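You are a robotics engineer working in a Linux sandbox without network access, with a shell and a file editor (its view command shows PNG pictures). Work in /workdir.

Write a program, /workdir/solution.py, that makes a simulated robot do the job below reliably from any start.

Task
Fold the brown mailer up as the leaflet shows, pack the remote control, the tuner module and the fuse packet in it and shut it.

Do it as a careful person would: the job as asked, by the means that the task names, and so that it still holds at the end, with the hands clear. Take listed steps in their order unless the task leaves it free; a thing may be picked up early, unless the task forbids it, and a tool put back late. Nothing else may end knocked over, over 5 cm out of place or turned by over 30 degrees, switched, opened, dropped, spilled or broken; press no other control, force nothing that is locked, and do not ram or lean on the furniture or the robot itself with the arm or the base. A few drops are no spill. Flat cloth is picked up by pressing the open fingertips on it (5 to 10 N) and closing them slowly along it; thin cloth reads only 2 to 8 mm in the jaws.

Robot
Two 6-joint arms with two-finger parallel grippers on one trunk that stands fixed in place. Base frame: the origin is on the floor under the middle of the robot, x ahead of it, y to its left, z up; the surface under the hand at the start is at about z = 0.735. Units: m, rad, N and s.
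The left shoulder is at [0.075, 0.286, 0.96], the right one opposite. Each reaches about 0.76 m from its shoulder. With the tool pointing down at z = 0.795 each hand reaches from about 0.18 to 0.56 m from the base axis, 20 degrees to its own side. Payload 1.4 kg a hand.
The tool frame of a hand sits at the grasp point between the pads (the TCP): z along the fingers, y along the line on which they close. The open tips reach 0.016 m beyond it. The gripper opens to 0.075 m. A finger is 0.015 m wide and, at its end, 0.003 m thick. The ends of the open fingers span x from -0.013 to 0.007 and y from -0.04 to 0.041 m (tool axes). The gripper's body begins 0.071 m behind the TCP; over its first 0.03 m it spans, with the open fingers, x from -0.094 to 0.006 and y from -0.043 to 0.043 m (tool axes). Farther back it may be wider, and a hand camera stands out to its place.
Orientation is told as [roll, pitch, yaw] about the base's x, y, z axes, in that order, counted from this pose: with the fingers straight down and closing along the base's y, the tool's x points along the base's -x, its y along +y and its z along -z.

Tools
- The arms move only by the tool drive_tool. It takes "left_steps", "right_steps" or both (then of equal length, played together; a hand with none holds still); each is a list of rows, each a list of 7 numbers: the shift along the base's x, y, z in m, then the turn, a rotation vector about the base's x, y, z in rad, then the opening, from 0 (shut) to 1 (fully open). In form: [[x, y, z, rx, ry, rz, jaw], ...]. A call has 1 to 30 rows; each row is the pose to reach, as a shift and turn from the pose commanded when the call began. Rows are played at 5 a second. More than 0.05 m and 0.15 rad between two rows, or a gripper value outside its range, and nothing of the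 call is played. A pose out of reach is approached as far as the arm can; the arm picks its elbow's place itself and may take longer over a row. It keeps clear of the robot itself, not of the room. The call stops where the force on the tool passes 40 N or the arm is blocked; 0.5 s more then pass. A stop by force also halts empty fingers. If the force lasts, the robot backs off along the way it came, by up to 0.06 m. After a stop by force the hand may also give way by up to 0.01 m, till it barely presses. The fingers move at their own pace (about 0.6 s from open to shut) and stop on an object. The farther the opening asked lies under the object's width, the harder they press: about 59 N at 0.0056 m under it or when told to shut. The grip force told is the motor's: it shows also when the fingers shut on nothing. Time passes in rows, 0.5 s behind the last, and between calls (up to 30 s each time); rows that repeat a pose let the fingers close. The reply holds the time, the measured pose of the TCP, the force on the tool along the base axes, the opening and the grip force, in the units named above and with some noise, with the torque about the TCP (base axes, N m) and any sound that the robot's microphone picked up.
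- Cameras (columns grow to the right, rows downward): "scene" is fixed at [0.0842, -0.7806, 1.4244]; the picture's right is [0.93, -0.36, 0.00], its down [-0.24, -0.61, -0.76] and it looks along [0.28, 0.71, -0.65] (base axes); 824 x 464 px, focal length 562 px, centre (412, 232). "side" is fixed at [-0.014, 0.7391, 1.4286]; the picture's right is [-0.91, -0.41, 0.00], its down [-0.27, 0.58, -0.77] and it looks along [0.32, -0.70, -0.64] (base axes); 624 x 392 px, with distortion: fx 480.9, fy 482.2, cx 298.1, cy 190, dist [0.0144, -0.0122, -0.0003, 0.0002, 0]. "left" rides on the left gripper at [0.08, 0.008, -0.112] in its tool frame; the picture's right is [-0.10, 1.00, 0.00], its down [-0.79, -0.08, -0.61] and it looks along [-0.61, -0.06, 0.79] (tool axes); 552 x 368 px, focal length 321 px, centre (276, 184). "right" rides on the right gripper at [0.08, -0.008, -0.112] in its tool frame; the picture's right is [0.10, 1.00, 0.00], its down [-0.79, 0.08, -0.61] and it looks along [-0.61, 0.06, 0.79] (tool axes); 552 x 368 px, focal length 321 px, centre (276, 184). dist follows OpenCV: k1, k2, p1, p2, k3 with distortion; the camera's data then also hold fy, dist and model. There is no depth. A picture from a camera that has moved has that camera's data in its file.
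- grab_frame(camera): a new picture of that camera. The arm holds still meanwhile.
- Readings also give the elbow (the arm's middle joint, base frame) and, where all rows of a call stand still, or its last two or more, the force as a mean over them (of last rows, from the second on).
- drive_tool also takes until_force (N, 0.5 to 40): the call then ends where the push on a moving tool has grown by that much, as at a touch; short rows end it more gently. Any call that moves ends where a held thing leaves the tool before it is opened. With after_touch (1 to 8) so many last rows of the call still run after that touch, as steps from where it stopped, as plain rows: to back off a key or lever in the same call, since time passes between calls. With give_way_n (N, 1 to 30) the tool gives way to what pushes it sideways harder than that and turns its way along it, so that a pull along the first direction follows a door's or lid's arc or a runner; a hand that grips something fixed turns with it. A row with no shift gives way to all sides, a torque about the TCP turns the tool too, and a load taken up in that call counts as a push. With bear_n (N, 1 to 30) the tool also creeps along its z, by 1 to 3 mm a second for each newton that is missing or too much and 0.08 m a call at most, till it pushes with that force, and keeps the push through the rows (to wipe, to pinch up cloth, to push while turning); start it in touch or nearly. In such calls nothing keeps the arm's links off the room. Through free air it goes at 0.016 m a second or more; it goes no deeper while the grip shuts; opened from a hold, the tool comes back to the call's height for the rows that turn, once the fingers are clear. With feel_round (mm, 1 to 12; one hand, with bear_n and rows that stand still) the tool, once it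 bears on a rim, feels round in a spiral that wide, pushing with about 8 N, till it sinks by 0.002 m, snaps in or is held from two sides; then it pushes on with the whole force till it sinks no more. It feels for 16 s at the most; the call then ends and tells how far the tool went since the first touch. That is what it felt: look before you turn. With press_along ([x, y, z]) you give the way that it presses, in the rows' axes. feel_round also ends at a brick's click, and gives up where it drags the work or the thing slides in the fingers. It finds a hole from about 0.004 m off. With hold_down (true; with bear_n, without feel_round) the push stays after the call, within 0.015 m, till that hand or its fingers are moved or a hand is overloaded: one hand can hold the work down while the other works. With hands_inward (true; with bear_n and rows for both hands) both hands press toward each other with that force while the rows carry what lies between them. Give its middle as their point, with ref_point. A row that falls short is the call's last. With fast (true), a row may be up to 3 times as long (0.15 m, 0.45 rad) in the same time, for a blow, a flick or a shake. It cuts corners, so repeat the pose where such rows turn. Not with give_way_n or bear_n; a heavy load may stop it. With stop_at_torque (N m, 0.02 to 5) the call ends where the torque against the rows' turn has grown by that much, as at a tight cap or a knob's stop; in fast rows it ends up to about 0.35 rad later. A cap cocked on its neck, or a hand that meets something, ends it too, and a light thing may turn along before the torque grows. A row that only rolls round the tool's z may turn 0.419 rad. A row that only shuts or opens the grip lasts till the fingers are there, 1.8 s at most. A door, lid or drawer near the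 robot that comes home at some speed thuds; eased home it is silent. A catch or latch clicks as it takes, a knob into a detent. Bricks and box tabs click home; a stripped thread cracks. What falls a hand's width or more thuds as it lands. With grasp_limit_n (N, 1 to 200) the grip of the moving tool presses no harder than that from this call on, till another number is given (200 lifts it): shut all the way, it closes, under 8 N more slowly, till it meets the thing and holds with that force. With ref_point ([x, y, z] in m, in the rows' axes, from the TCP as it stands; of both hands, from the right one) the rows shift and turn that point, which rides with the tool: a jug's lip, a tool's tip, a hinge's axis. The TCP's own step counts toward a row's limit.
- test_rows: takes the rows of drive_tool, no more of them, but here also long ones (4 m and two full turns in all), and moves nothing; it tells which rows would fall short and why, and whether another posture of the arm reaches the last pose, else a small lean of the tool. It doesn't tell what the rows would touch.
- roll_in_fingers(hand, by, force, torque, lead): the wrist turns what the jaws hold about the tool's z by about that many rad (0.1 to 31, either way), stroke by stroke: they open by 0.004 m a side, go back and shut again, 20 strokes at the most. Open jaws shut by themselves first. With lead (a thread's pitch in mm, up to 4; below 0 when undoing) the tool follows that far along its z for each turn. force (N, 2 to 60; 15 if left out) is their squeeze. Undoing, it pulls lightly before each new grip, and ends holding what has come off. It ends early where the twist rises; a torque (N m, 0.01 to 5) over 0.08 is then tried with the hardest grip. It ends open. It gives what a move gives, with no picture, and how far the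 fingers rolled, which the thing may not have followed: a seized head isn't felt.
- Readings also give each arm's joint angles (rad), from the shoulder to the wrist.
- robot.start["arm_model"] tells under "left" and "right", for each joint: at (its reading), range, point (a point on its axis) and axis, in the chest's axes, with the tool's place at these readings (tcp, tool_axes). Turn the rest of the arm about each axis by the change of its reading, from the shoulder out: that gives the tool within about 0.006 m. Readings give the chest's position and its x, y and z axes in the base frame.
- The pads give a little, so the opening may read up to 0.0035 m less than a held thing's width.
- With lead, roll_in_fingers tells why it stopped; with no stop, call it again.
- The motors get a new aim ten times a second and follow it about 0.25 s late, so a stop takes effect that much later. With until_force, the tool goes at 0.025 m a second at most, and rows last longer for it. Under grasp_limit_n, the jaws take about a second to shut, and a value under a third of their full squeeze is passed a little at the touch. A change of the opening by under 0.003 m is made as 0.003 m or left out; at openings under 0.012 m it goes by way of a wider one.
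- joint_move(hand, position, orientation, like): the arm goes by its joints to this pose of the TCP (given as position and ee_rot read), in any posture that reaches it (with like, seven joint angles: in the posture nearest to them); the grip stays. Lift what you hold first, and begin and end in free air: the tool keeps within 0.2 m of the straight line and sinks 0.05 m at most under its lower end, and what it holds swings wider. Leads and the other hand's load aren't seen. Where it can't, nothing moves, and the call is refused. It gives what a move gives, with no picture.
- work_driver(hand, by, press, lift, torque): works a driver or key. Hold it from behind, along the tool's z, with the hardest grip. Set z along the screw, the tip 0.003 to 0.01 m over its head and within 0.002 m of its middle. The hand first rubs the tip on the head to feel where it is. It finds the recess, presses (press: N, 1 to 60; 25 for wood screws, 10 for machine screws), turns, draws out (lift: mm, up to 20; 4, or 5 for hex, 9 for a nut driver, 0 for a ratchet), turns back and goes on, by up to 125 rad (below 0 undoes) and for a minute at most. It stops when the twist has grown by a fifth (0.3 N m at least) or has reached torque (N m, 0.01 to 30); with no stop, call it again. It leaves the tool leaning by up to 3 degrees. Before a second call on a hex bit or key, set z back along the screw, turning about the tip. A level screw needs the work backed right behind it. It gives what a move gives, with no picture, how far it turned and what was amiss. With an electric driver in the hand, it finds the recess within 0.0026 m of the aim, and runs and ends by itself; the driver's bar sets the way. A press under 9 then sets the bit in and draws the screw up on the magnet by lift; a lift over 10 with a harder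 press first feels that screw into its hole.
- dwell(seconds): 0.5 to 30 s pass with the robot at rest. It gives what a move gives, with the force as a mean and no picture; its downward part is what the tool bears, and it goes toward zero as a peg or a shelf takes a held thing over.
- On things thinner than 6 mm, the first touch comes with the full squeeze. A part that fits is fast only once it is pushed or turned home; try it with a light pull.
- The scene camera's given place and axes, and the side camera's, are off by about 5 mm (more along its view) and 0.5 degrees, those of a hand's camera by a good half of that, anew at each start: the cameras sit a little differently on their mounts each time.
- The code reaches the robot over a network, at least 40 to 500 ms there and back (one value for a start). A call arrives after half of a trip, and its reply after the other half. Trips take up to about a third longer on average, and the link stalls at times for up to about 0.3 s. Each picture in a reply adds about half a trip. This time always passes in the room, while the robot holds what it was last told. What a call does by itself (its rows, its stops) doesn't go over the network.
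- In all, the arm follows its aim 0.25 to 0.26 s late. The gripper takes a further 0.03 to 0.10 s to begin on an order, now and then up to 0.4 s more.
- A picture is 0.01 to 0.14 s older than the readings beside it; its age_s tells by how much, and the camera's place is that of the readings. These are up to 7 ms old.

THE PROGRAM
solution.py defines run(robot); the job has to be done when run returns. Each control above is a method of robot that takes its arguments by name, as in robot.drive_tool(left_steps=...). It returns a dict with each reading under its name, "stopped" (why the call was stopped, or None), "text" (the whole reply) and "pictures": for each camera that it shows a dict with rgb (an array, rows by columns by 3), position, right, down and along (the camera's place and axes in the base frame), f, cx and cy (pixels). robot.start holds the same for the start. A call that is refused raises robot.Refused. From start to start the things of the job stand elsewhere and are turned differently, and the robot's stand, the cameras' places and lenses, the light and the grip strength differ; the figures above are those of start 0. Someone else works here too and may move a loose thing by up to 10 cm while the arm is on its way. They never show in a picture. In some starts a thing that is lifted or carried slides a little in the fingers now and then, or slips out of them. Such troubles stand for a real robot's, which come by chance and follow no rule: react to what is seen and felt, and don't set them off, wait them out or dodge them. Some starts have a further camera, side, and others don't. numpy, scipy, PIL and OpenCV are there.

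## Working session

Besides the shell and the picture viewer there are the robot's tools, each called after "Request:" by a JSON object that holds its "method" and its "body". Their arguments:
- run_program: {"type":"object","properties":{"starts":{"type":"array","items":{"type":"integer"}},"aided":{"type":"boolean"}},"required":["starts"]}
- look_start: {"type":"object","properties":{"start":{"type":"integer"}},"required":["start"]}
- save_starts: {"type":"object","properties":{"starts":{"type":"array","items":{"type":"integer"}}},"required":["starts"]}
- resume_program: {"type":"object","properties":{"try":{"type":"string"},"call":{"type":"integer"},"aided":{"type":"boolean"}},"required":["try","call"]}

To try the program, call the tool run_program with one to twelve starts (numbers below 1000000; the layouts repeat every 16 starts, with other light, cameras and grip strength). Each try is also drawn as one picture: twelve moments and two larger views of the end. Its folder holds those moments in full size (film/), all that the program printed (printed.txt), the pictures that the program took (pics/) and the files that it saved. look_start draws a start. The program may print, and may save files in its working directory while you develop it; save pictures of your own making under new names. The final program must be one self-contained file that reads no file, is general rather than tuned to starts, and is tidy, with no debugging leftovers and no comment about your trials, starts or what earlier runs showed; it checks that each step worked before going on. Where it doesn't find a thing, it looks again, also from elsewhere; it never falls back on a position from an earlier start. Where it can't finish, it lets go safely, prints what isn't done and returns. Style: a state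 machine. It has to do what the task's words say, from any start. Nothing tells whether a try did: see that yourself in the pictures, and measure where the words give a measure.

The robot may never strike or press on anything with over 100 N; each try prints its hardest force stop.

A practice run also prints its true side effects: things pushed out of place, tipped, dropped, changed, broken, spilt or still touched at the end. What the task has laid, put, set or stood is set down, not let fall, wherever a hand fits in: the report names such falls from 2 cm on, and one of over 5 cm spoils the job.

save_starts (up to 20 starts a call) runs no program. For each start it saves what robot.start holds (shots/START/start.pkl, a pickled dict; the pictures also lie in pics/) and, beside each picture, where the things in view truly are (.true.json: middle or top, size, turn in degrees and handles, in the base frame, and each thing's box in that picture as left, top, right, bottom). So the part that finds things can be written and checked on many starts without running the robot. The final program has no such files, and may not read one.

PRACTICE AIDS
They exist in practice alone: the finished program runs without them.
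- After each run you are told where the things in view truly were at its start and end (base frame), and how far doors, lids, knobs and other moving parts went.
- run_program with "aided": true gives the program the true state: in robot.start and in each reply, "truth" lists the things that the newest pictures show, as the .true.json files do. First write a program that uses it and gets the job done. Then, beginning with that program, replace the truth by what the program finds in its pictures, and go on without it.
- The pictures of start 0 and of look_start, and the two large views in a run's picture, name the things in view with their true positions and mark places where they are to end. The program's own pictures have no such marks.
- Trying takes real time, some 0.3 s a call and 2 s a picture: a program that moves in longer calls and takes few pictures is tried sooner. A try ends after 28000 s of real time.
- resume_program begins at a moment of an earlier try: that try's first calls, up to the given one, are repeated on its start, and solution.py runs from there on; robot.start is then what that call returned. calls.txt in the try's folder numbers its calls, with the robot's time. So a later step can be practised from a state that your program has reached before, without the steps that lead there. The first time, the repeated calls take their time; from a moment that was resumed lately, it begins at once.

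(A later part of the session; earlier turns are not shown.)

```bash
cd /workdir/dev; mkdir -p old039 && cp kin.py model.py vis.py fit.py things.py arm.py ops.py job.py old039/; python3 sm.py 039; sh lg.sh 039 99 'TROUBLE|CRASH|spread|straighten|blocked' | grep -v '^--'
```

```text
106 - be5 ps2 fw 10/29 > 76 fe 95,95 rb 88,72,95,82 ts 89 50 top 90,90 w 90,91 fl 3,66 tk 3,126/91,88 pl0 T0 F0 q 0.66 done
72 - be4 ps2 fw 11/28 > 77 fe 94,94 rb 45,75,74,94 ts 94 52 top 90,89 w 92,93 fl 7,39/1,48 tk 5,129/91,88 pl0 T0 F0 q 0.64 done
75 - be4 ps2 fw 10/26 > 76 fe 94,92 rb 89,76,94,73 ts 83 46 top 89,91 w 92,91 fl 3,64 tk 6,126/91,88 pl0 T0 F0 q 0.60 done
76 - be4 ps2 fw 10/24 > 76 fe 93,92 rb 88,76,93,78 ts 78 42 top 90,90 w 90,90 fl 5,60 tk 5,124/91,88 pl0 T0 F0 q 0.63 done
79 - be4 ps2 fw 13/30 > 76 fe 95,94 rb 89,76,75,94 ts 84 47 top 91,90 w 92,91 fl 0,66 tk 5,127/91,88 pl0 T2 F0 q 0.62 done
80 - be4 ps2 fw 6/21 > 76 fe 92,92 rb 88,75,92,74 ts 78 50 top 90,90 w 87,93 fl 4,45/1,48 tk 6,125/91,88 pl0 T0 F0 q 0.63 done
81 - be5 ps2 fw 8/28 > 76 fe 94,94 rb 30,75,94,84 ts 110 44 top 90,90 w 91,90 fl 0,50 tk 6,128/91,88 pl0 T0 F0 q  done
82 - be5 ps3 fw 11/30 > 76 fe 94,94 rb 51,71,94,88 ts 97 47 top 89,91 w 91,91 fl 7,63 tk 7,128/91,88 pl0 T0 F0 q 0.66 done
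83 - be5 ps2 fw 0/5/20/27 > 76 fe 92,94 rb 30,69,83,94 ts 92 43 top 91,90 w 89,91 fl 7,37/1,48 tk 6,128/91,88 pl0 T0 F0 q 0.66 done
85 - be4 ps2 fw 9/27 > 75 fe 92,92 rb 88,76,92,77 ts 93 44 top 89,90 w 91,90 fl 0,51 tk 5,128/91,88 pl0 T0 F0 q  done
89 - be5 ps2 fw 10/28 > 76 fe 93,96 rb 90,72,93,76 ts 82 44 top 90,90 w 90,91 fl 0,48 tk 5,126/91,88 pl0 T1 F0 q 0.68 done
90 - be4 ps2 fw 10/31 > 76 fe 97,94 rb 89,77,97,79 ts 93 52 top 90,90 w 93,91 fl 0,67 tk 6,127/91,88 pl0 T0 F0 q 0.66 done
439 TROUBLE packing the three things: the remote control is not squarely in the jaws ['pack', 'carry_in', 'check_held']
465 TROUBLE packing the three things: the remote control is not squarely in the jaws ['pack', 'carry_in', 'check_held']
452 TROUBLE packing the three things: the tuner module is not squarely in the jaws ['pack', 'pick', 'check_held']
```

View /workdir/runs/039_start90/film.png

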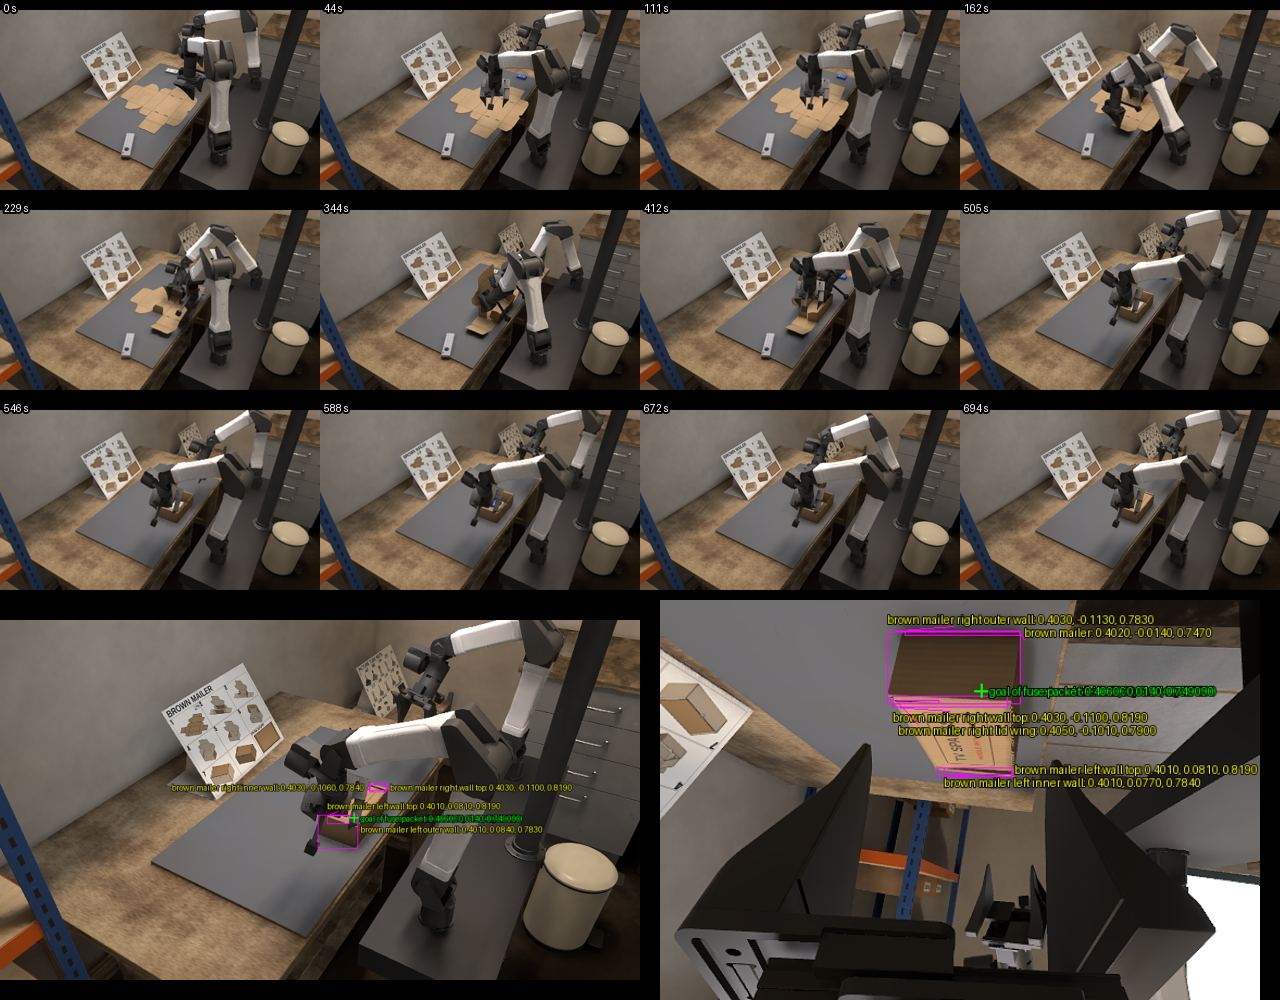

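```bash
cd /workdir/dev && ls && wc -l kin.py model.py vis.py fit.py things.py arm.py ops.py job.py && cat mk.py
```

```text
all.sh
an.py
arm.py
ba.py
build.sh
cl.py
dbg.py
df.py
dry.py
ds.py
dv.py
ed.py
em.py
em2.py
et.py
et2.py
ev.py
exp1.py
exp2.py
exp3.py
exp4.py
exp5.py
exp6.py
exp7.py
exp8.py
fake.py
film.py
fit.py
fit0.pkl
fit0.py
fit1.pkl
fr.py
frc.py
job.py
k1.py
kin.py
lg.sh
many.sh
mk.py
model.py
mos.png
mosaic.py
mot0.py
mv.py
old031
old036
old038
old039
ops.py
pr.py
pv.py
real.py
rg.py
runner.py
s1.py
s2.py
seq.py
sm.py
st.py
stops.py
sur.py
tab.py
things.py
tips.py
tl.py
tr.py
tr2.py
tv.py
vis.py
  107 kin.py
   46 model.py
  182 vis.py
  203 fit.py
   51 things.py
  296 arm.py
  603 ops.py
  192 job.py
 1680 total
"""mk.py FIRST LAST [RUN [K]]: builds solution.py for these states, resuming from the Kth start of FIRST in RUN. mk.py final: the real one."""
import sys,os
from tr import load
a=sys.argv;state=None;parts=''.join(open(f+'.py').read() for f in 'kin model vis fit things arm ops job'.split())
if len(a)>3:
    n,k,state=[x[2] for x in load('../runs/%s/log.pkl'%a[3].replace('s','_start')) if x[:2]==('note','state') and x[2][0]==a[1]][int(a[4]) if len(a)>4 else 0];print('call',k)
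if a[1]!='final':parts+=open('dbg.py').read()+open('real.py').read()+f'FIRST,LAST,STATE={a[1]!r},{a[2]!r},{state!r}\nPRE={os.environ.get("PRE","")!r}\n'
compile(parts,'solution','exec');open('../solution.py','w').write(parts)
```

```bash
cd /workdir/dev && cat kin.py model.py vis.py
```

```text
"""Folds a flat mailer into a box with two arms, packs three things in it and shuts it."""
import re

import cv2
import numpy as np
from scipy.ndimage import gaussian_filter1d
from scipy.optimize import least_squares
from scipy.spatial.transform import Rotation as Rot

# ---------------------------------------------------------------- the arms' geometry
HANDS = ("left", "right")
SIDE = {"left": 1.0, "right": -1.0}
DOWN = np.diag([-1.0, 1.0, -1.0])
WRIST_TO_TCP = np.array([0.044, 0.0, 0.1663])
Q_LOW = np.array([-2.58, -1.535, -1.15, -3.106, -1.535, -2.059])
Q_HIGH = np.array([2.58, 2.059, 1.483, -0.035, 1.535, 2.059])


def rx(a):
    c, s = np.cos(a), np.sin(a)
    return np.array([[1, 0, 0], [0, c, -s], [0, s, c]])


def ry(a):
    c, s = np.cos(a), np.sin(a)
    return np.array([[c, 0, s], [0, 1, 0], [-s, 0, c]])


def rz(a):
    c, s = np.cos(a), np.sin(a)
    return np.array([[c, -s, 0], [s, c, 0], [0, 0, 1]])


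def rexp(v):
    return cv2.Rodrigues(np.asarray(v, float))[0]


def rlog(R):
    v = np.array([R[2, 1] - R[1, 2], R[0, 2] - R[2, 0], R[1, 0] - R[0, 1]]) / 2
    sine = np.linalg.norm(v)
    return v * np.arctan2(sine, (np.trace(R) - 1) / 2) / sine if sine > 1e-12 else v


def unit(v):
    v = np.asarray(v, float)
    return v / np.linalg.norm(v)


def joints_from_reading(hand, a):
    s = SIDE[hand]
    return np.array([-s * a[0], a[1], a[3] - np.pi / 2, a[4] - np.pi / 2, s * (a[5] - np.pi / 2), s * a[6]])


def chain(hand, q):
    """Points and axes of the six joints, and the tool's position and axes."""
    R1 = rz(q[0])
    p1 = np.array([0.06, 0.3 * SIDE[hand], 0.96])
    p2 = p1 + 0.02 * R1[:, 0]
    p3 = p2 + R1 @ ry(q[1]) @ [0, 0, 0.264]
    p4 = p3 + R1 @ ry(q[1] + q[2]) @ [0.245, 0, 0.06]
    R4 = R1 @ ry(q[1] + q[2] + q[3])
    p5 = p4 - 0.074 * R4[:, 2]
    R5 = R4 @ rx(q[4])
    R = R5 @ rz(q[5]) @ DOWN
    axes = np.array([R1[:, 2], R1[:, 1], R1[:, 1], R1[:, 1], R4[:, 0], R5[:, 2]])
    return np.array([p1, p2, p3, p4, p5, p5]), axes, p5 + R @ WRIST_TO_TCP, R


def fk(hand, q):
    return chain(hand, q)[2:]


def ik(hand, p, R):
    """Joint angles for a TCP pose, or None where the arm is too short for it."""
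    w = p - R @ WRIST_TO_TCP - [0.06, 0.3 * SIDE[hand], 0.96]
    q1 = np.arctan2(w[1], w[0])
    M = rz(-q1) @ R @ DOWN
    q5 = -np.arcsin(np.clip(M[1, 2], -1, 1))
    pitch = np.arctan2(M[0, 2], M[2, 2])
    q6 = np.arctan2(M[1, 0], M[1, 1])
    r = np.hypot(w[0], w[1]) - 0.02 + 0.074 * np.sin(pitch)
    z = w[2] + 0.074 * np.cos(pitch)
    upper, fore, d = 0.264, np.hypot(0.245, 0.06), np.hypot(r, z)
    if not 0.1 < d < upper + fore - 0.002:
        return None
    bend = np.arccos((d * d - upper ** 2 - fore ** 2) / (2 * upper * fore))
    q2 = np.arctan2(r, z) - np.arctan2(fore * np.sin(bend), upper + fore * np.cos(bend))
    q3 = bend - np.arctan2(0.245, 0.06)
    return np.array([q1, q2, q3, pitch - q2 - q3, q5, q6])


def gravity_torque(points, axes, R):
    """Torque of the arm's own weight about each joint."""
    links = ((1.47, (points[1] + points[2]) / 2), (0.98, (points[2] + points[3]) / 2),
             (0.47, 0.3 * points[3] + 0.7 * points[4]), (0.9, points[4] + 0.06 * R[:, 2]))
    torque = np.zeros(6)
    for j in range(1, 5):
        lever = sum(m * (c - points[j]) for m, c in links[j - 1:])
        torque[j] = 9.81 * (lever[0] * axes[j, 1] - lever[1] * axes[j, 0])
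    return torque


def tool(z, x):
    """Tool axes with the fingers along z and the camera's side toward x."""
    z = unit(z)
    x = unit(np.asarray(x, float) - z * np.dot(x, z))
    return np.array([x, np.cross(z, x), z]).T


# ---------------------------------------------------------------- the mailer's panels
def cut_blank():
    """Each panel of the flat blank: its parent, a point and the axis of its crease, and its outline."""
    def whole(half):
        return half + [(x, -y) for x, y in half[::-1]]

    panels = {
        "base": (None, (0, 0), (0, 1), whole([(-56.5, 98), (56.5, 98)])),
        "front": ("base", (-56.5, 0), (0, 1), whole([(-116, 4), (-121, 9.5), (-127, 11), (-127, 95), (-56.5, 95)])),
        "back": ("base", (56.5, 0), (0, -1), whole([(56.5, 95), (127, 95)])),
        "lid": ("back", (127, 0), (0, -1), whole([(127, 87), (237, 87)])),
        "flap": ("lid", (237, 0), (0, -1), whole([(237, 83), (283, 83), (295, 78), (301, 65)]))}
    for hand, s in SIDE.items():
        ear = [(59, 95), (59, 143), (62, 146), (109, 146), (124, 121), (124, 95)]
        for name, parent, outline in (
                ("front ear", "front", [(-x, y) for x, y in ear[::-1]]),
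                ("back ear", "back", ear),
                ("wing", "lid", [(129, 87), (131.5, 102), (138, 115), (155, 135), (176, 149), (207, 149), (230, 87)]),
                ("outer", "base", [(-57, 98), (-57, 169), (57, 169), (57, 98)]),
                ("top", hand + " outer", [(-52.7, 169), (-52.7, 176), (52.7, 176), (52.7, 169)]),
                ("inner", hand + " top", [(-52.7, 176), (-50, 245), (50, 245), (52.7, 176)])):
            panels[f"{hand} {name}"] = (parent, (0, s * outline[0][1]), (s, 0), [(x, s * y) for x, y in outline][::int(s)])
    return {name: (parent, np.array([*point, 1.5]) / 1000, np.array([*axis, 0.0]),
                   np.array([(x, y, 1.5) for x, y in outline]) / 1000)
            for name, (parent, point, axis, outline) in panels.items()}


PANELS = cut_blank()


def folded(angles):
    """Turn and shift of each panel for these angles of the creases (degrees)."""
    frames = {None: (np.eye(3), np.zeros(3))}
    for name, (parent, point, axis, _) in PANELS.items():
        R, t = frames[parent]
        turn = rexp(axis * np.radians(angles.get(name, 0.0)))
        frames[name] = (R @ turn, t + R @ (point - turn @ point))
    return frames


def on(panel, point, angles):
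    """Where a point of the flat blank gets to with its panel."""
    R, t = folded(angles)[panel]
    return R @ point + t


# ---------------------------------------------------------------- pictures of the flat blank
BOARD_Z = 0.746
BOARD = np.array([(-0.148, -0.4, 0), (0.308, -0.4, 0), (0.308, 0.4, 0), (-0.148, 0.4, 0)])
CARD = 0.003
OUTLINE = 1e-3 * np.array([
    (-127, 11), (-127, 95), (-124, 95), (-124, 121), (-109, 146), (-62, 146), (-59, 143), (-59, 98), (-57, 98),
    (-57, 169), (-52.7, 169), (-52.7, 176), (-50, 244), (-39, 244), (-38, 247), (-20, 247), (-19, 244), (19, 244),
    (20, 247), (38, 247), (39, 244), (50, 244), (52.7, 176), (52.7, 169), (57, 169), (57, 98), (59, 98), (59, 143),
    (62, 146), (109, 146), (124, 121), (124, 95), (127, 95), (129, 88), (131.5, 102), (138, 115), (155, 135),
    (176, 149), (207, 149), (230, 87), (237, 87), (237, 83), (283, 83), (295, 78), (301, 65), (301, 0)])
FINGER_CUTS = 1e-3 * np.array([[(x, y, z) for x in (9, back) for y in (-1, thick)] for z, back, thick in
                               ((15, -6, 2), (-15, -19, 8), (-53, -45, 23), (-75, -70, 24))])
FINGER = np.concatenate([FINGER_CUTS[:-1], FINGER_CUTS[1:]], axis=1)
BALL = np.array([unit(np.subtract(d, 1)) for d in np.ndindex(3, 3, 3) if d != (1, 1, 1)])
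PALM = 1e-3 * np.array([(x, y, z) for x in (12, -94) for y in (-62, 62) for z in (-64, -100)])
SEEN_TIP = np.array([0.0055, 0.0380, 0.0125])


class View:
    """A picture with its camera; for a hand's camera also the pixels that the gripper hides."""

    def __init__(self, picture):
        self.rgb = picture["rgb"]
        self.C = np.array(picture["position"], float)
        u, _, v = np.linalg.svd(np.array([picture["right"], picture["down"], picture["along"]], float).T)
        self.R = u @ v
        self.f = np.array([picture["f"], picture.get("fy", picture["f"])], float)
        self.c = np.array([picture["cx"], picture["cy"]], float) - 0.5
        self.dist = np.array(picture.get("dist", np.zeros(5)), float)
        self.smooth = cv2.GaussianBlur(self.rgb.astype(np.float32), (0, 0), 0.7)
        self.brown = self.smooth[..., 0] - self.smooth[..., 2]
        self.log = np.log(self.smooth + 10)
        self.tint = self.log[..., 0] - self.log[..., 2]
        self.free = np.ones(self.rgb.shape[:2], np.float32)

    def project(self, P):
        X = (P - self.C) @ self.R
        xy = X[..., :2] / np.maximum(X[..., 2:], 1e-3)
        r2 = np.minimum((xy ** 2).sum(-1, keepdims=True), 1.5)
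        return xy * (1 + self.dist[0] * r2 + self.dist[1] * r2 ** 2) * self.f + self.c

    def ray(self, uv):
        xy = (np.asarray(uv, float) - self.c) / self.f
        return np.concatenate([xy, np.ones_like(xy[..., :1])], -1) @ self.R.T

    @staticmethod
    def sample(image, uv):
        return cv2.remap(image, np.clip(uv, -1e4, 1e4).astype(np.float32), None, cv2.INTER_LINEAR)

    def hide(self, points, margin=1):
        if ((points - self.C) @ self.R[:, 2]).max() > 0.03:
            hull = cv2.convexHull(np.clip(self.project(points), -5e3, 5e3).round().astype(np.int32))
            cv2.fillConvexPoly(self.free, hull, 0)
            cv2.polylines(self.free, [hull], True, 0, 2 * margin)

    def hide_gripper(self, p, R, gap, margin):
        for s in (1, -1):
            for part in FINGER:
                self.hide(((part + [0, gap / 2, 0]) * [1, s, 1]) @ R.T + p, margin)
        self.hide(PALM @ R.T + p, margin)

    def hide_arm(self, joints, axes, p, R):
        for a, b, radius in ((joints[1], joints[2], 0.06), (joints[2], joints[3], 0.06), (joints[3], joints[4], 0.05),
                             (joints[4], joints[4] + 0.07 * axes[4], 0.042), (joints[4], joints[4] + 0.06 * R[:, 2], 0.042),
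                             (p + R @ [-0.02, 0, -0.125], p + R @ [0.08, 0, -0.125], 0.014),
                             (p + R @ [0.08, 0, -0.12], p + R @ [0.09, 0, -0.128], 0.027)):
            self.hide(np.vstack([a + radius * BALL, b + radius * BALL]))


def outline_points():
    """Points along the flat blank's rim with their outward normals, without the narrow cuts."""
    points, normals = [], []
    for s in (1, -1):
        rim = OUTLINE * [1, s]
        for a, b in zip(rim[:-1], rim[1:]):
            length, t = np.linalg.norm(b - a), unit(b - a)
            for u in np.arange(0.003, length - 0.002, 0.004):
                p = a + t * u
                if not (0.056 < abs(p[0]) < 0.0605 and abs(p[1]) < 0.152):
                    points.append([p[0], p[1], CARD])
                    normals.append([-s * t[1], s * t[0], 0])
    return np.array(points), np.array(normals)


RIM, RIM_NORMAL = outline_points()


def place(pose):
    """Origin and axes of the mailer's frame for a pose (x, y, yaw)."""
    return np.array([pose[0], pose[1], BOARD_Z]), rz(pose[2])


def search_blank(view, centre, reach, yaws):
    """Best pose of the flat blank within reach of centre."""
    cell, half = 0.003, 112
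    n = half + int(reach / cell)
    gx, gy = np.meshgrid(*[c + cell * np.arange(-n, n + 1) for c in centre], indexing="ij")
    ground = np.stack([gx, gy, np.full_like(gx, BOARD_Z + CARD)], -1)
    uv = view.project(ground)
    free = (view.sample(view.free, uv) > 0.99).astype(np.float32)
    tint = view.sample(view.brown / (view.smooth[..., 0] + 60), uv)
    around = cv2.GaussianBlur(tint * free, (0, 0), 4) / (cv2.GaussianBlur(free, (0, 0), 4) + 1e-4)
    contrast = np.tanh((tint - around) / 0.06) * free
    best = (-1, None)
    for yaw in yaws:
        rim = np.vstack([OUTLINE, OUTLINE[::-1] * [1, -1]]) @ rz(yaw)[:2, :2].T
        shape = np.zeros((2 * half + 1,) * 2, np.float32)
        cv2.fillPoly(shape, [((rim[:, ::-1] / cell + half) * 16).round().astype(np.int32)], 1, shift=4)
        shape -= cv2.GaussianBlur(shape, (0, 0), 3)
        score = cv2.matchTemplate(contrast, shape / np.abs(shape).sum(), cv2.TM_CCORR)
        i, j = np.unravel_index(score.argmax(), score.shape)
        if score[i, j] > best[0]:
            best = (score[i, j], np.array([gx[i + half, 0], gy[0, j + half], yaw]))
    return best[1]


def fit_camera(view, pose, reaches, loose=(0.03, 0.1)):
    """Moves the view's camera till the flat blank's rim fits; gives the fit's information matrix or None."""
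    origin, B = place(pose)
    P, N = RIM @ B.T + origin, RIM_NORMAL @ B.T
    prior, moved = np.diag(np.repeat(loose, 3) ** -2.0), np.zeros(6)
    for reach in reaches:
        uv = view.project(P)
        n = (view.project(P + 1e-4 * np.cross(N, [0, 0, 1])) - uv)[:, ::-1] * [1, -1]
        n /= np.linalg.norm(n, axis=1, keepdims=True) + 1e-12
        n *= np.sign(((view.project(P + 1e-4 * N) - uv) * n).sum(1, keepdims=True))
        s = np.arange(-reach - 1, reach + 1.01, 0.25)
        line = uv[:, None] + n[:, None] * s[:, None]
        free = view.sample(view.free, line) > 0.99
        free = cv2.erode(free.astype(np.uint8), np.ones((1, 13), np.uint8))
        drop = -4 * gaussian_filter1d(view.sample(view.brown, line), 2.5, axis=1, order=1) * free
        k = (drop * np.exp(-0.3 * (s / reach) ** 2)).argmax(1)
        strength, shown = drop[np.arange(len(k)), k], free[:, len(s) // 2] > 0
        if shown.sum() < 40:
            return None
        ok = shown & (np.abs(s[k]) < reach) & (strength > max(2.0, 0.4 * np.percentile(strength[shown], 75)))
        shifts = [np.broadcast_to(e, P.shape) for e in np.eye(3)] + [np.cross(e, P - view.C) for e in np.eye(3)]
        J = np.array([((view.project(P - 1e-5 * d) - uv) * n).sum(1) * 1e5 for d in shifts]).T[ok]
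        miss, step, scale = s[k][ok], np.zeros(6), max(reach / 5, 0.5)
        for spread in (3, 2, 1, 1):
            w = 1 / (1 + ((miss - J @ step) / (spread * scale)) ** 2) / (2.5 * scale) ** 2
            info = J.T @ (J * w[:, None]) + prior
            step = np.linalg.solve(info, J.T @ (w * miss) - prior @ moved)
        moved += step
        view.C, view.R = view.C + step[:3], rexp(step[3:]) @ view.R
    good = (np.abs(miss - J @ step) < 1.0).sum()
    return info if good > max(60, 0.4 * shown.sum()) else None


def board_tint(view, pose):
    """The tint that the grey board round the flat blank has in a camera."""
    origin, B = place(pose)
    uv = view.project((RIM + 0.012 * RIM_NORMAL) @ B.T + origin)[None]
    return np.percentile(view.sample(view.tint, uv)[view.sample(view.free, uv) > 0.99], 40)


def find_tips(views, mount_p, mount_R):
    """Where a hand's camera sits in its tool frame, from the open fingertips in several of its pictures."""
    card = np.max([v.brown / np.percentile(v.brown, 90) for v in views], axis=0)
    view, rows, aims = views[0], [], []
    for s in (1, -1):
        tip = SEEN_TIP * [1, s, 1]
        X = (np.array([tip, tip + [-0.006, 0.002 * s, -0.02]]) - mount_p) @ mount_R
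        near, root = X[:, :2] / X[:, 2:] * view.f + view.c
        t = unit(near - root)
        a, b = np.meshgrid(np.arange(-45, 30, 0.25), np.arange(-35, 35.1, 0.5), indexing="ij")
        uv = near + a[..., None] * t + b[..., None] * [t[1], -t[0]]
        patch = View.sample(card, uv)
        labels = cv2.connectedComponents((patch < 0.55 * np.median(patch[-120:])).astype(np.uint8))[1]
        counts = np.bincount(labels[0], minlength=2)[1:]
        finger = labels == counts.argmax() + 1
        end = np.nonzero(finger.any(1))[0]
        if counts.max() == 0 or not 60 < end[-1] < len(patch) - 8:
            return None
        apex = uv[end[-1] - 6][finger[end[-1] - 6]].mean(0) + 1.5 * t
        d = unit(mount_R @ np.append((apex - view.c) / view.f, 1))
        rows.append(np.eye(3) - np.outer(d, d))
        aims.append(rows[-1] @ tip)
    found = np.linalg.lstsq(np.vstack(rows), np.concatenate(aims), rcond=None)[0]
    return found if np.linalg.norm(found - mount_p) < 0.014 else None
```

```bash
cd /workdir/dev && cat fit.py things.py
```

```text
# ---------------------------------------------------------------- pictures of the mailer as it is folded
NAMES = list(PANELS)
FIGURES = ["x", "y", "yaw"] + NAMES[1:]
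MAP_CORNER = np.array([-0.135, -0.255])


def map_blank():
    """The flat blank as a picture of panel numbers, one pixel to a millimetre; 255 where there is no card."""
    image = np.full((510, 445), 255, np.uint8)
    for i, name in enumerate(NAMES):
        cv2.fillPoly(image, [((PANELS[name][3][:, :2] - MAP_CORNER) * 1000).round().astype(np.int32)], i)
    return image


BLANK_MAP = map_blank()


def panel_at(points):
    cell = np.clip((points[..., :2] - MAP_CORNER) * 1000 + 0.5, 0, [444, 509]).astype(int)
    return BLANK_MAP[cell[..., 1], cell[..., 0]]


def panel_rims():
    """Points along the rim of each panel: the panel, the point, its outward normal and the panel next to it."""
    rows = []
    for i, name in enumerate(NAMES):
        outline = PANELS[name][3]
        for a, b in zip(outline, np.roll(outline, -1, 0)):
            n, normal = int(np.linalg.norm(b - a) / 0.005), np.cross(unit(b - a), [0, 0, 1])
            for p in np.linspace(a, b, 2 * n + 1)[1::2]:
                rows.append((i, p, -normal if panel_at(p + 0.002 * normal) == i else normal))
    panel, points, normals = map(np.array, zip(*rows))
    return panel, points, normals, panel_at(points + 0.004 * normals)


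def carriers(name):
    return [name] + carriers(PANELS[name][0]) if name else []


EDGE_PANEL, EDGE, EDGE_NORMAL, EDGE_NEXT = panel_rims()
CARRIED = np.array([[hinge in carriers(name) for hinge in NAMES] for name in NAMES])


class Shape:
    """The mailer in the robot's frame, for values of its FIGURES (mm and degrees)."""

    def __init__(self, figures):
        origin, B = place([figures[0] / 1000, figures[1] / 1000, np.radians(figures[2])])
        frames = folded(dict(zip(FIGURES, figures)))
        self.R = B @ np.array([frames[name][0] for name in NAMES])
        self.t = np.array([frames[name][1] for name in NAMES]) @ B.T + origin
        self.outlines = [PANELS[name][3] @ R.T + t for name, R, t in zip(NAMES, self.R, self.t)]
        self.points, self.normals = self.carry(EDGE_PANEL, EDGE), self.R[EDGE_PANEL, :, 2]
        self.outward = self.carry(EDGE_PANEL, EDGE + EDGE_NORMAL) - self.points
        self.tangents = np.cross(self.normals, self.outward)
        beside = np.where(EDGE_NEXT == 255, EDGE_PANEL, EDGE_NEXT)
        self.stands_out = ((EDGE_NEXT == 255) | ((self.R[beside, :, 2] * self.normals).sum(1) < 0.6)
                           | (np.linalg.norm(self.carry(beside, EDGE) - self.points, axis=1) > 0.03))

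    def carry(self, panels, points):
        return np.einsum("nij,nj->ni", self.R[panels], points) + self.t[panels]

    def hidden(self, points, eye):
        """Which of the points have a panel between them and the eye."""
        eye = (eye - self.t)[:, None] @ self.R - [0, 0, CARD / 2]
        points = (points - self.t[:, None]) @ self.R - [0, 0, CARD / 2]
        panel, point = np.nonzero(points[..., 2] * np.sign(eye[..., 2]) < -0.0007)
        a, b = eye[panel, 0], points[panel, point]
        met = panel_at(a + (b - a) * a[:, 2:] / (a - b)[:, 2:]) == panel
        return np.bincount(point[met], minlength=points.shape[1]) > 0

    def cover(self, view, height):
        """Hides in a view what the panels cover of a level at this height."""
        for outline in self.outlines:
            if outline[:, 2].max() > height:
                view.hide(np.maximum(outline, [-np.inf, -np.inf, height]), 2)

    def rims(self, view, least_facing=0.0):
        """The rim points that a view shows: their numbers, places, pixels, outward normals and lengths in pixels."""
        sight = view.C - self.points
        facing = (sight * self.normals).sum(1) / np.linalg.norm(sight, axis=1)
        points = self.points + self.normals * np.sign(facing)[:, None] * CARD / 2
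        uv = view.project(points)
        index = np.nonzero(self.stands_out & (np.abs(facing) > least_facing) & (sight @ view.R[:, 2] < -0.06)
                           & (view.sample(view.free, uv[None])[0] > 0.99))[0]
        index = index[~self.hidden(points[index], view.C)]
        points, uv = points[index], uv[index]
        normals = (view.project(points + 0.005 * self.tangents[index]) - uv)[:, ::-1] * [1, -1]
        lengths = np.linalg.norm(normals, axis=1) + 1e-9
        return index, points, uv, normals * (-np.sign(facing[index]) / lengths)[:, None], np.minimum(lengths, 6)

    def levers(self, index, points, ways):
        """How far these rim points go along their ways when each figure grows by one."""
        hinges = self.carry(slice(None), np.array([PANELS[name][1] for name in NAMES]))
        axes = np.einsum("nij,nj->ni", self.R, [(0, 0, 1)] + [PANELS[name][2] for name in NAMES[1:]])
        turns = (np.cross(axes, points[:, None] - hinges) * ways[:, None]).sum(2) * CARRIED[EDGE_PANEL[index]]
        return np.hstack([ways[:, :2] / 1000, np.radians(turns)])


class Evidence:
    """What a view tells about the mailer: where it shows card, and where edges of each direction."""

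    def __init__(self, view):
        self.view, self.moved = view, np.zeros(6)
        self.card = np.clip((view.tint - view.grey - 0.12) / 0.2, 0, 1)
        board = np.zeros(self.card.shape, np.float32)
        corners = cv2.convexHull(np.clip(view.project(view.board), -5e3, 5e3).astype(np.int32))
        cv2.fillConvexPoly(board, corners, 1)
        lit = np.clip(view.smooth[..., 1] / 30 - 0.7, 0, 1)
        gain = (self.card * (0.1 + 0.9 * board) - 1.5 * (1 - self.card) * lit) * view.free
        self.gain = cv2.resize(gain, None, fx=0.25, fy=0.25, interpolation=cv2.INTER_AREA)
        soft = cv2.GaussianBlur(np.dstack([view.log[..., 1], 1.5 * view.tint]), (0, 0), 0.9)
        gx, gy = (cv2.Sobel(soft, -1, *d, scale=0.125)[::2, ::2] for d in ((1, 0), (0, 1)))
        slopes = np.array([np.hypot(*(gx * np.cos(a) + gy * np.sin(a)).transpose(2, 0, 1))
                           for a in np.arange(8, dtype=np.float32) * np.pi / 8])
        edges = np.clip((slopes - np.roll(slopes, 4, 0) - 0.012) / 0.035, 0, 1)
        self.edges = np.array([cv2.GaussianBlur(cv2.dilate(e, np.ones((2, 2))), (0, 0), 0.8) for e in edges])

    def score(self, shape):
        cover = np.zeros(self.gain.shape, np.uint8)
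        for outline in shape.outlines:
            corners = np.clip(self.view.project(outline), -5e3, 5e3) * 4 - 6
            cv2.fillPoly(cover, [corners.astype(np.int32)], 1, shift=4)
        _, _, uv, normals, lengths = shape.rims(self.view)
        direction = np.round(np.arctan2(normals[:, 1], normals[:, 0]) * 8 / np.pi).astype(int) % 8
        column, row = (uv / 2).astype(int).T
        return 1.2 * self.gain[cover > 0].sum() + lengths @ (self.edges[direction, row, column] - 0.35)

    def misses(self, shape, reach):
        """How far the picture's edges lie from the rims, with weights, and how figures and camera move the rims."""
        view = self.view
        index, points, uv, normals, lengths = shape.rims(view, 0.06)
        if len(index) < 3:
            return np.zeros(0), np.zeros(0), np.zeros(0), np.zeros((0, len(FIGURES) + 6))
        s = np.arange(-reach - 2, reach + 2.01, 0.25)
        line = uv[:, None] + normals[:, None] * s[:, None]
        beside = normals[:, None, ::-1] * [1, -1] * lengths[:, None, None] / 3
        colour = sum(view.sample(view.log, line + k * beside) for k in (-1, 0, 1)) / 3
        slope = 4 * gaussian_filter1d(colour, 2.5, axis=1, order=1)
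        slope = np.hypot(slope[..., 1], 1.5 * (slope[..., 0] - slope[..., 2]))
        free = cv2.erode((view.sample(view.free, line) > 0.99).astype(np.uint8), np.ones((1, 9), np.uint8))
        peak = (slope >= np.roll(slope, 1, 1)) & (slope >= np.roll(slope, -1, 1)) & (np.abs(s) <= reach)
        edge = np.clip((slope - 0.02) / 0.05, 0, 1) * peak * free * view.sample(self.card, line - 2.5 * normals[:, None])
        k = (edge * np.exp(-0.7 * (np.cumsum(edge, 1) - edge) - (s / reach) ** 2)).argmax(1)
        ways = np.array([((view.project(points + 1e-5 * e) - uv) * normals).sum(1) * 1e5 for e in np.eye(3)]).T
        levers = np.hstack([shape.levers(index, points, ways), -ways, np.cross(ways, points - view.C)])
        return s[k], edge[np.arange(len(k)), k], lengths, levers


class Fit:
    """The figures of the mailer that fit some views best, given what is expected of each and how loosely."""

    def __init__(self, views, expected, spread):
        self.expected, self.spread, self.figures = expected, spread, expected.copy()
        self.evidence = [Evidence(view) for view in views]
        loose = [i for i in range(3, len(FIGURES)) if spread[i] > 5]
        for i in [0, 1, 2] + loose + [0, 1, 2]:
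            self.scan(i)
        self.refine((7, 5, 3))
        for i in loose:
            self.scan(i, 12)
        self.refine((4, 3, 2.5, 2.5))

    def score(self, figures):
        shape = Shape(figures)
        return (sum(evidence.score(shape) for evidence in self.evidence)
                - 8 * np.log1p(((figures - self.expected) / self.spread) ** 2).sum())

    def scan(self, i, loyalty=3):
        """Tries all likely values of one figure."""
        n = int(min(3 * self.spread[i], 150) / 3)
        values = self.figures[i] + 3 * np.arange(-n, n + 1)
        values = values[(i < 3) | (values == self.figures[i]) | ((values > -12) & (values < 150))]
        tries = np.tile(self.figures, (len(values), 1))
        tries[:, i] = values
        self.figures = tries[np.argmax([self.score(f) + loyalty * (f[i] == self.figures[i]) for f in tries])]

    def refine(self, reaches):
        """Draws the rims onto the edges nearby, letting each camera give a little."""
        n = len(FIGURES)
        for reach in reaches:
            shape, parts = Shape(self.figures), []
            for j, evidence in enumerate(self.evidence):
                *part, levers = evidence.misses(shape, reach)
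                J = np.zeros((len(levers), n + 6 * len(self.evidence)))
                J[:, :n], J[:, n + 6 * j:n + 6 * j + 6] = levers[:, :n], levers[:, n:]
                parts.append((*part, J))
            miss, found, lengths, J = map(np.concatenate, zip(*parts))
            off = np.concatenate([self.figures - self.expected] + [e.moved for e in self.evidence])
            prior = np.concatenate([self.spread] + [np.repeat(e.view.loose, 3) for e in self.evidence]) ** -2.0
            step, scale = np.zeros(len(off)), reach / 3
            for width in (3, 2, 1, 1):
                weight = found * lengths / (1 + ((miss - J @ step) / (width * scale)) ** 2) / (25 * scale ** 2)
                info = J.T @ (J * weight[:, None]) + np.diag(prior)
                step = np.linalg.solve(info, J.T @ (weight * miss) - prior * off)
            self.figures = self.figures + step[:n]
            for evidence, shift in zip(self.evidence, step[n:].reshape(-1, 6)):
                view, evidence.moved = evidence.view, evidence.moved + shift
                view.C, view.R = view.C + shift[:3], rexp(shift[3:]) @ view.R
        met = lengths * (found > 0.2) * (np.abs(miss - J @ step) < 1.5)
        self.quality = met.sum() / (lengths.sum() + 50)


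# ---------------------------------------------------------------- pictures of the things to pack
THINGS = {"remote control": (0.041, 0.145, 0.013), "tuner module": (0.046, 0.082, 0.016),
          "fuse packet": (0.040, 0.062, 0.016)}
LAYER = 0.016


def match_top(views, name, centre, reach, cell, yaws, barred=()):
    """The place and yaw where a thing's top stands out best on all four sides, and how well it does."""
    width, length = (int(round(size / 2 / cell)) for size in THINGS[name][:2])
    band, n = 2 if cell > 0.002 else 3, int(np.hypot(*reach) / cell) + length + 4
    a, b = np.meshgrid(*[cell * np.arange(-n, n + 1)] * 2, indexing="ij")
    step, best = np.sign(np.arange(band, -band - 1, -1))[:, None] / band, (-1, centre, 0.0)
    maps, allowed = [], np.float32((np.abs(a) <= reach[0]) & (np.abs(b) <= reach[1]))
    for spot, radius in barred:
        allowed[np.hypot(centre[0] + a - spot[0], centre[1] + b - spot[1]) < radius] = 0
    for view in views:
        uv = view.project(centre + np.stack([a, b, 0 * a], -1))
        log, tint = view.sample(view.log, uv), view.sample(view.tint, uv) - view.grey
        if name == "fuse packet":
            value, suits = log[..., 2] - np.clip(tint, -0.6, 0.5), tint < -0.35
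        else:
            value, suits = log[..., 1] - 2 * np.maximum(np.abs(tint - 0.03) - 0.16, 0), np.abs(tint - 0.05) < 0.25
        maps.append(np.dstack([value, suits, view.sample(view.free, uv)]).astype(np.float32))
    for yaw in yaws:
        turn, sides, shown = cv2.getRotationMatrix2D((n, n), -np.degrees(yaw), 1), 0, 0
        for image in maps:
            value, suits, free = cv2.split(cv2.warpAffine(image, turn, a.shape))
            free = cv2.erode((free > 0.99).astype(np.float32), np.ones((2 * band + 1,) * 2))
            parts = []
            for axis, kernel, half, size in ((0, step, length, (2 * width - 1, 1)), (1, step.T, width, (1, 2 * length - 1))):
                drop = cv2.filter2D(value, -1, kernel)
                pair = np.array([cv2.blur(drop / (np.abs(drop) + 0.2) * free, size), cv2.blur(free, size)])
                parts += [np.roll(pair, -s * half, axis + 1) * np.float32([s, 1])[:, None, None] for s in (1, -1)]
            parts.append([cv2.blur(x, (2 * width - 1, 2 * length - 1)) for x in ((1.6 * suits - 0.8) * free, free)])
            sides, shown = sides + np.array(parts)[:, 0], shown + np.array(parts)[:, 1]
        sides = sides / (shown + 0.15)
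        score = (sides.mean(0) + sides.min(0)) / 2 + cv2.warpAffine(allowed, turn, a.shape) - 1
        i, j = np.unravel_index(score.argmax(), score.shape)
        if score[i, j] > best[0]:
            best = (score[i, j], centre + rz(yaw) @ [a[i, j], b[i, j], 0], yaw)
    return best


def find_thing(views, name, centre, reach, least=0.37, barred=()):
    """The middle of a thing's top and its yaw, or None; reach is along x and y, barred lists spots with a radius."""
    _, spot, yaw = match_top(views, name, centre, reach, 0.003, np.radians(np.arange(0, 180, 7.5)), barred)
    yaws = yaw + np.radians(np.arange(-7.5, 8, 1.5))
    score, spot, yaw = match_top(views, name, spot, (0.008, 0.008), 0.001, yaws)
    return (spot, yaw) if score > least else None
```

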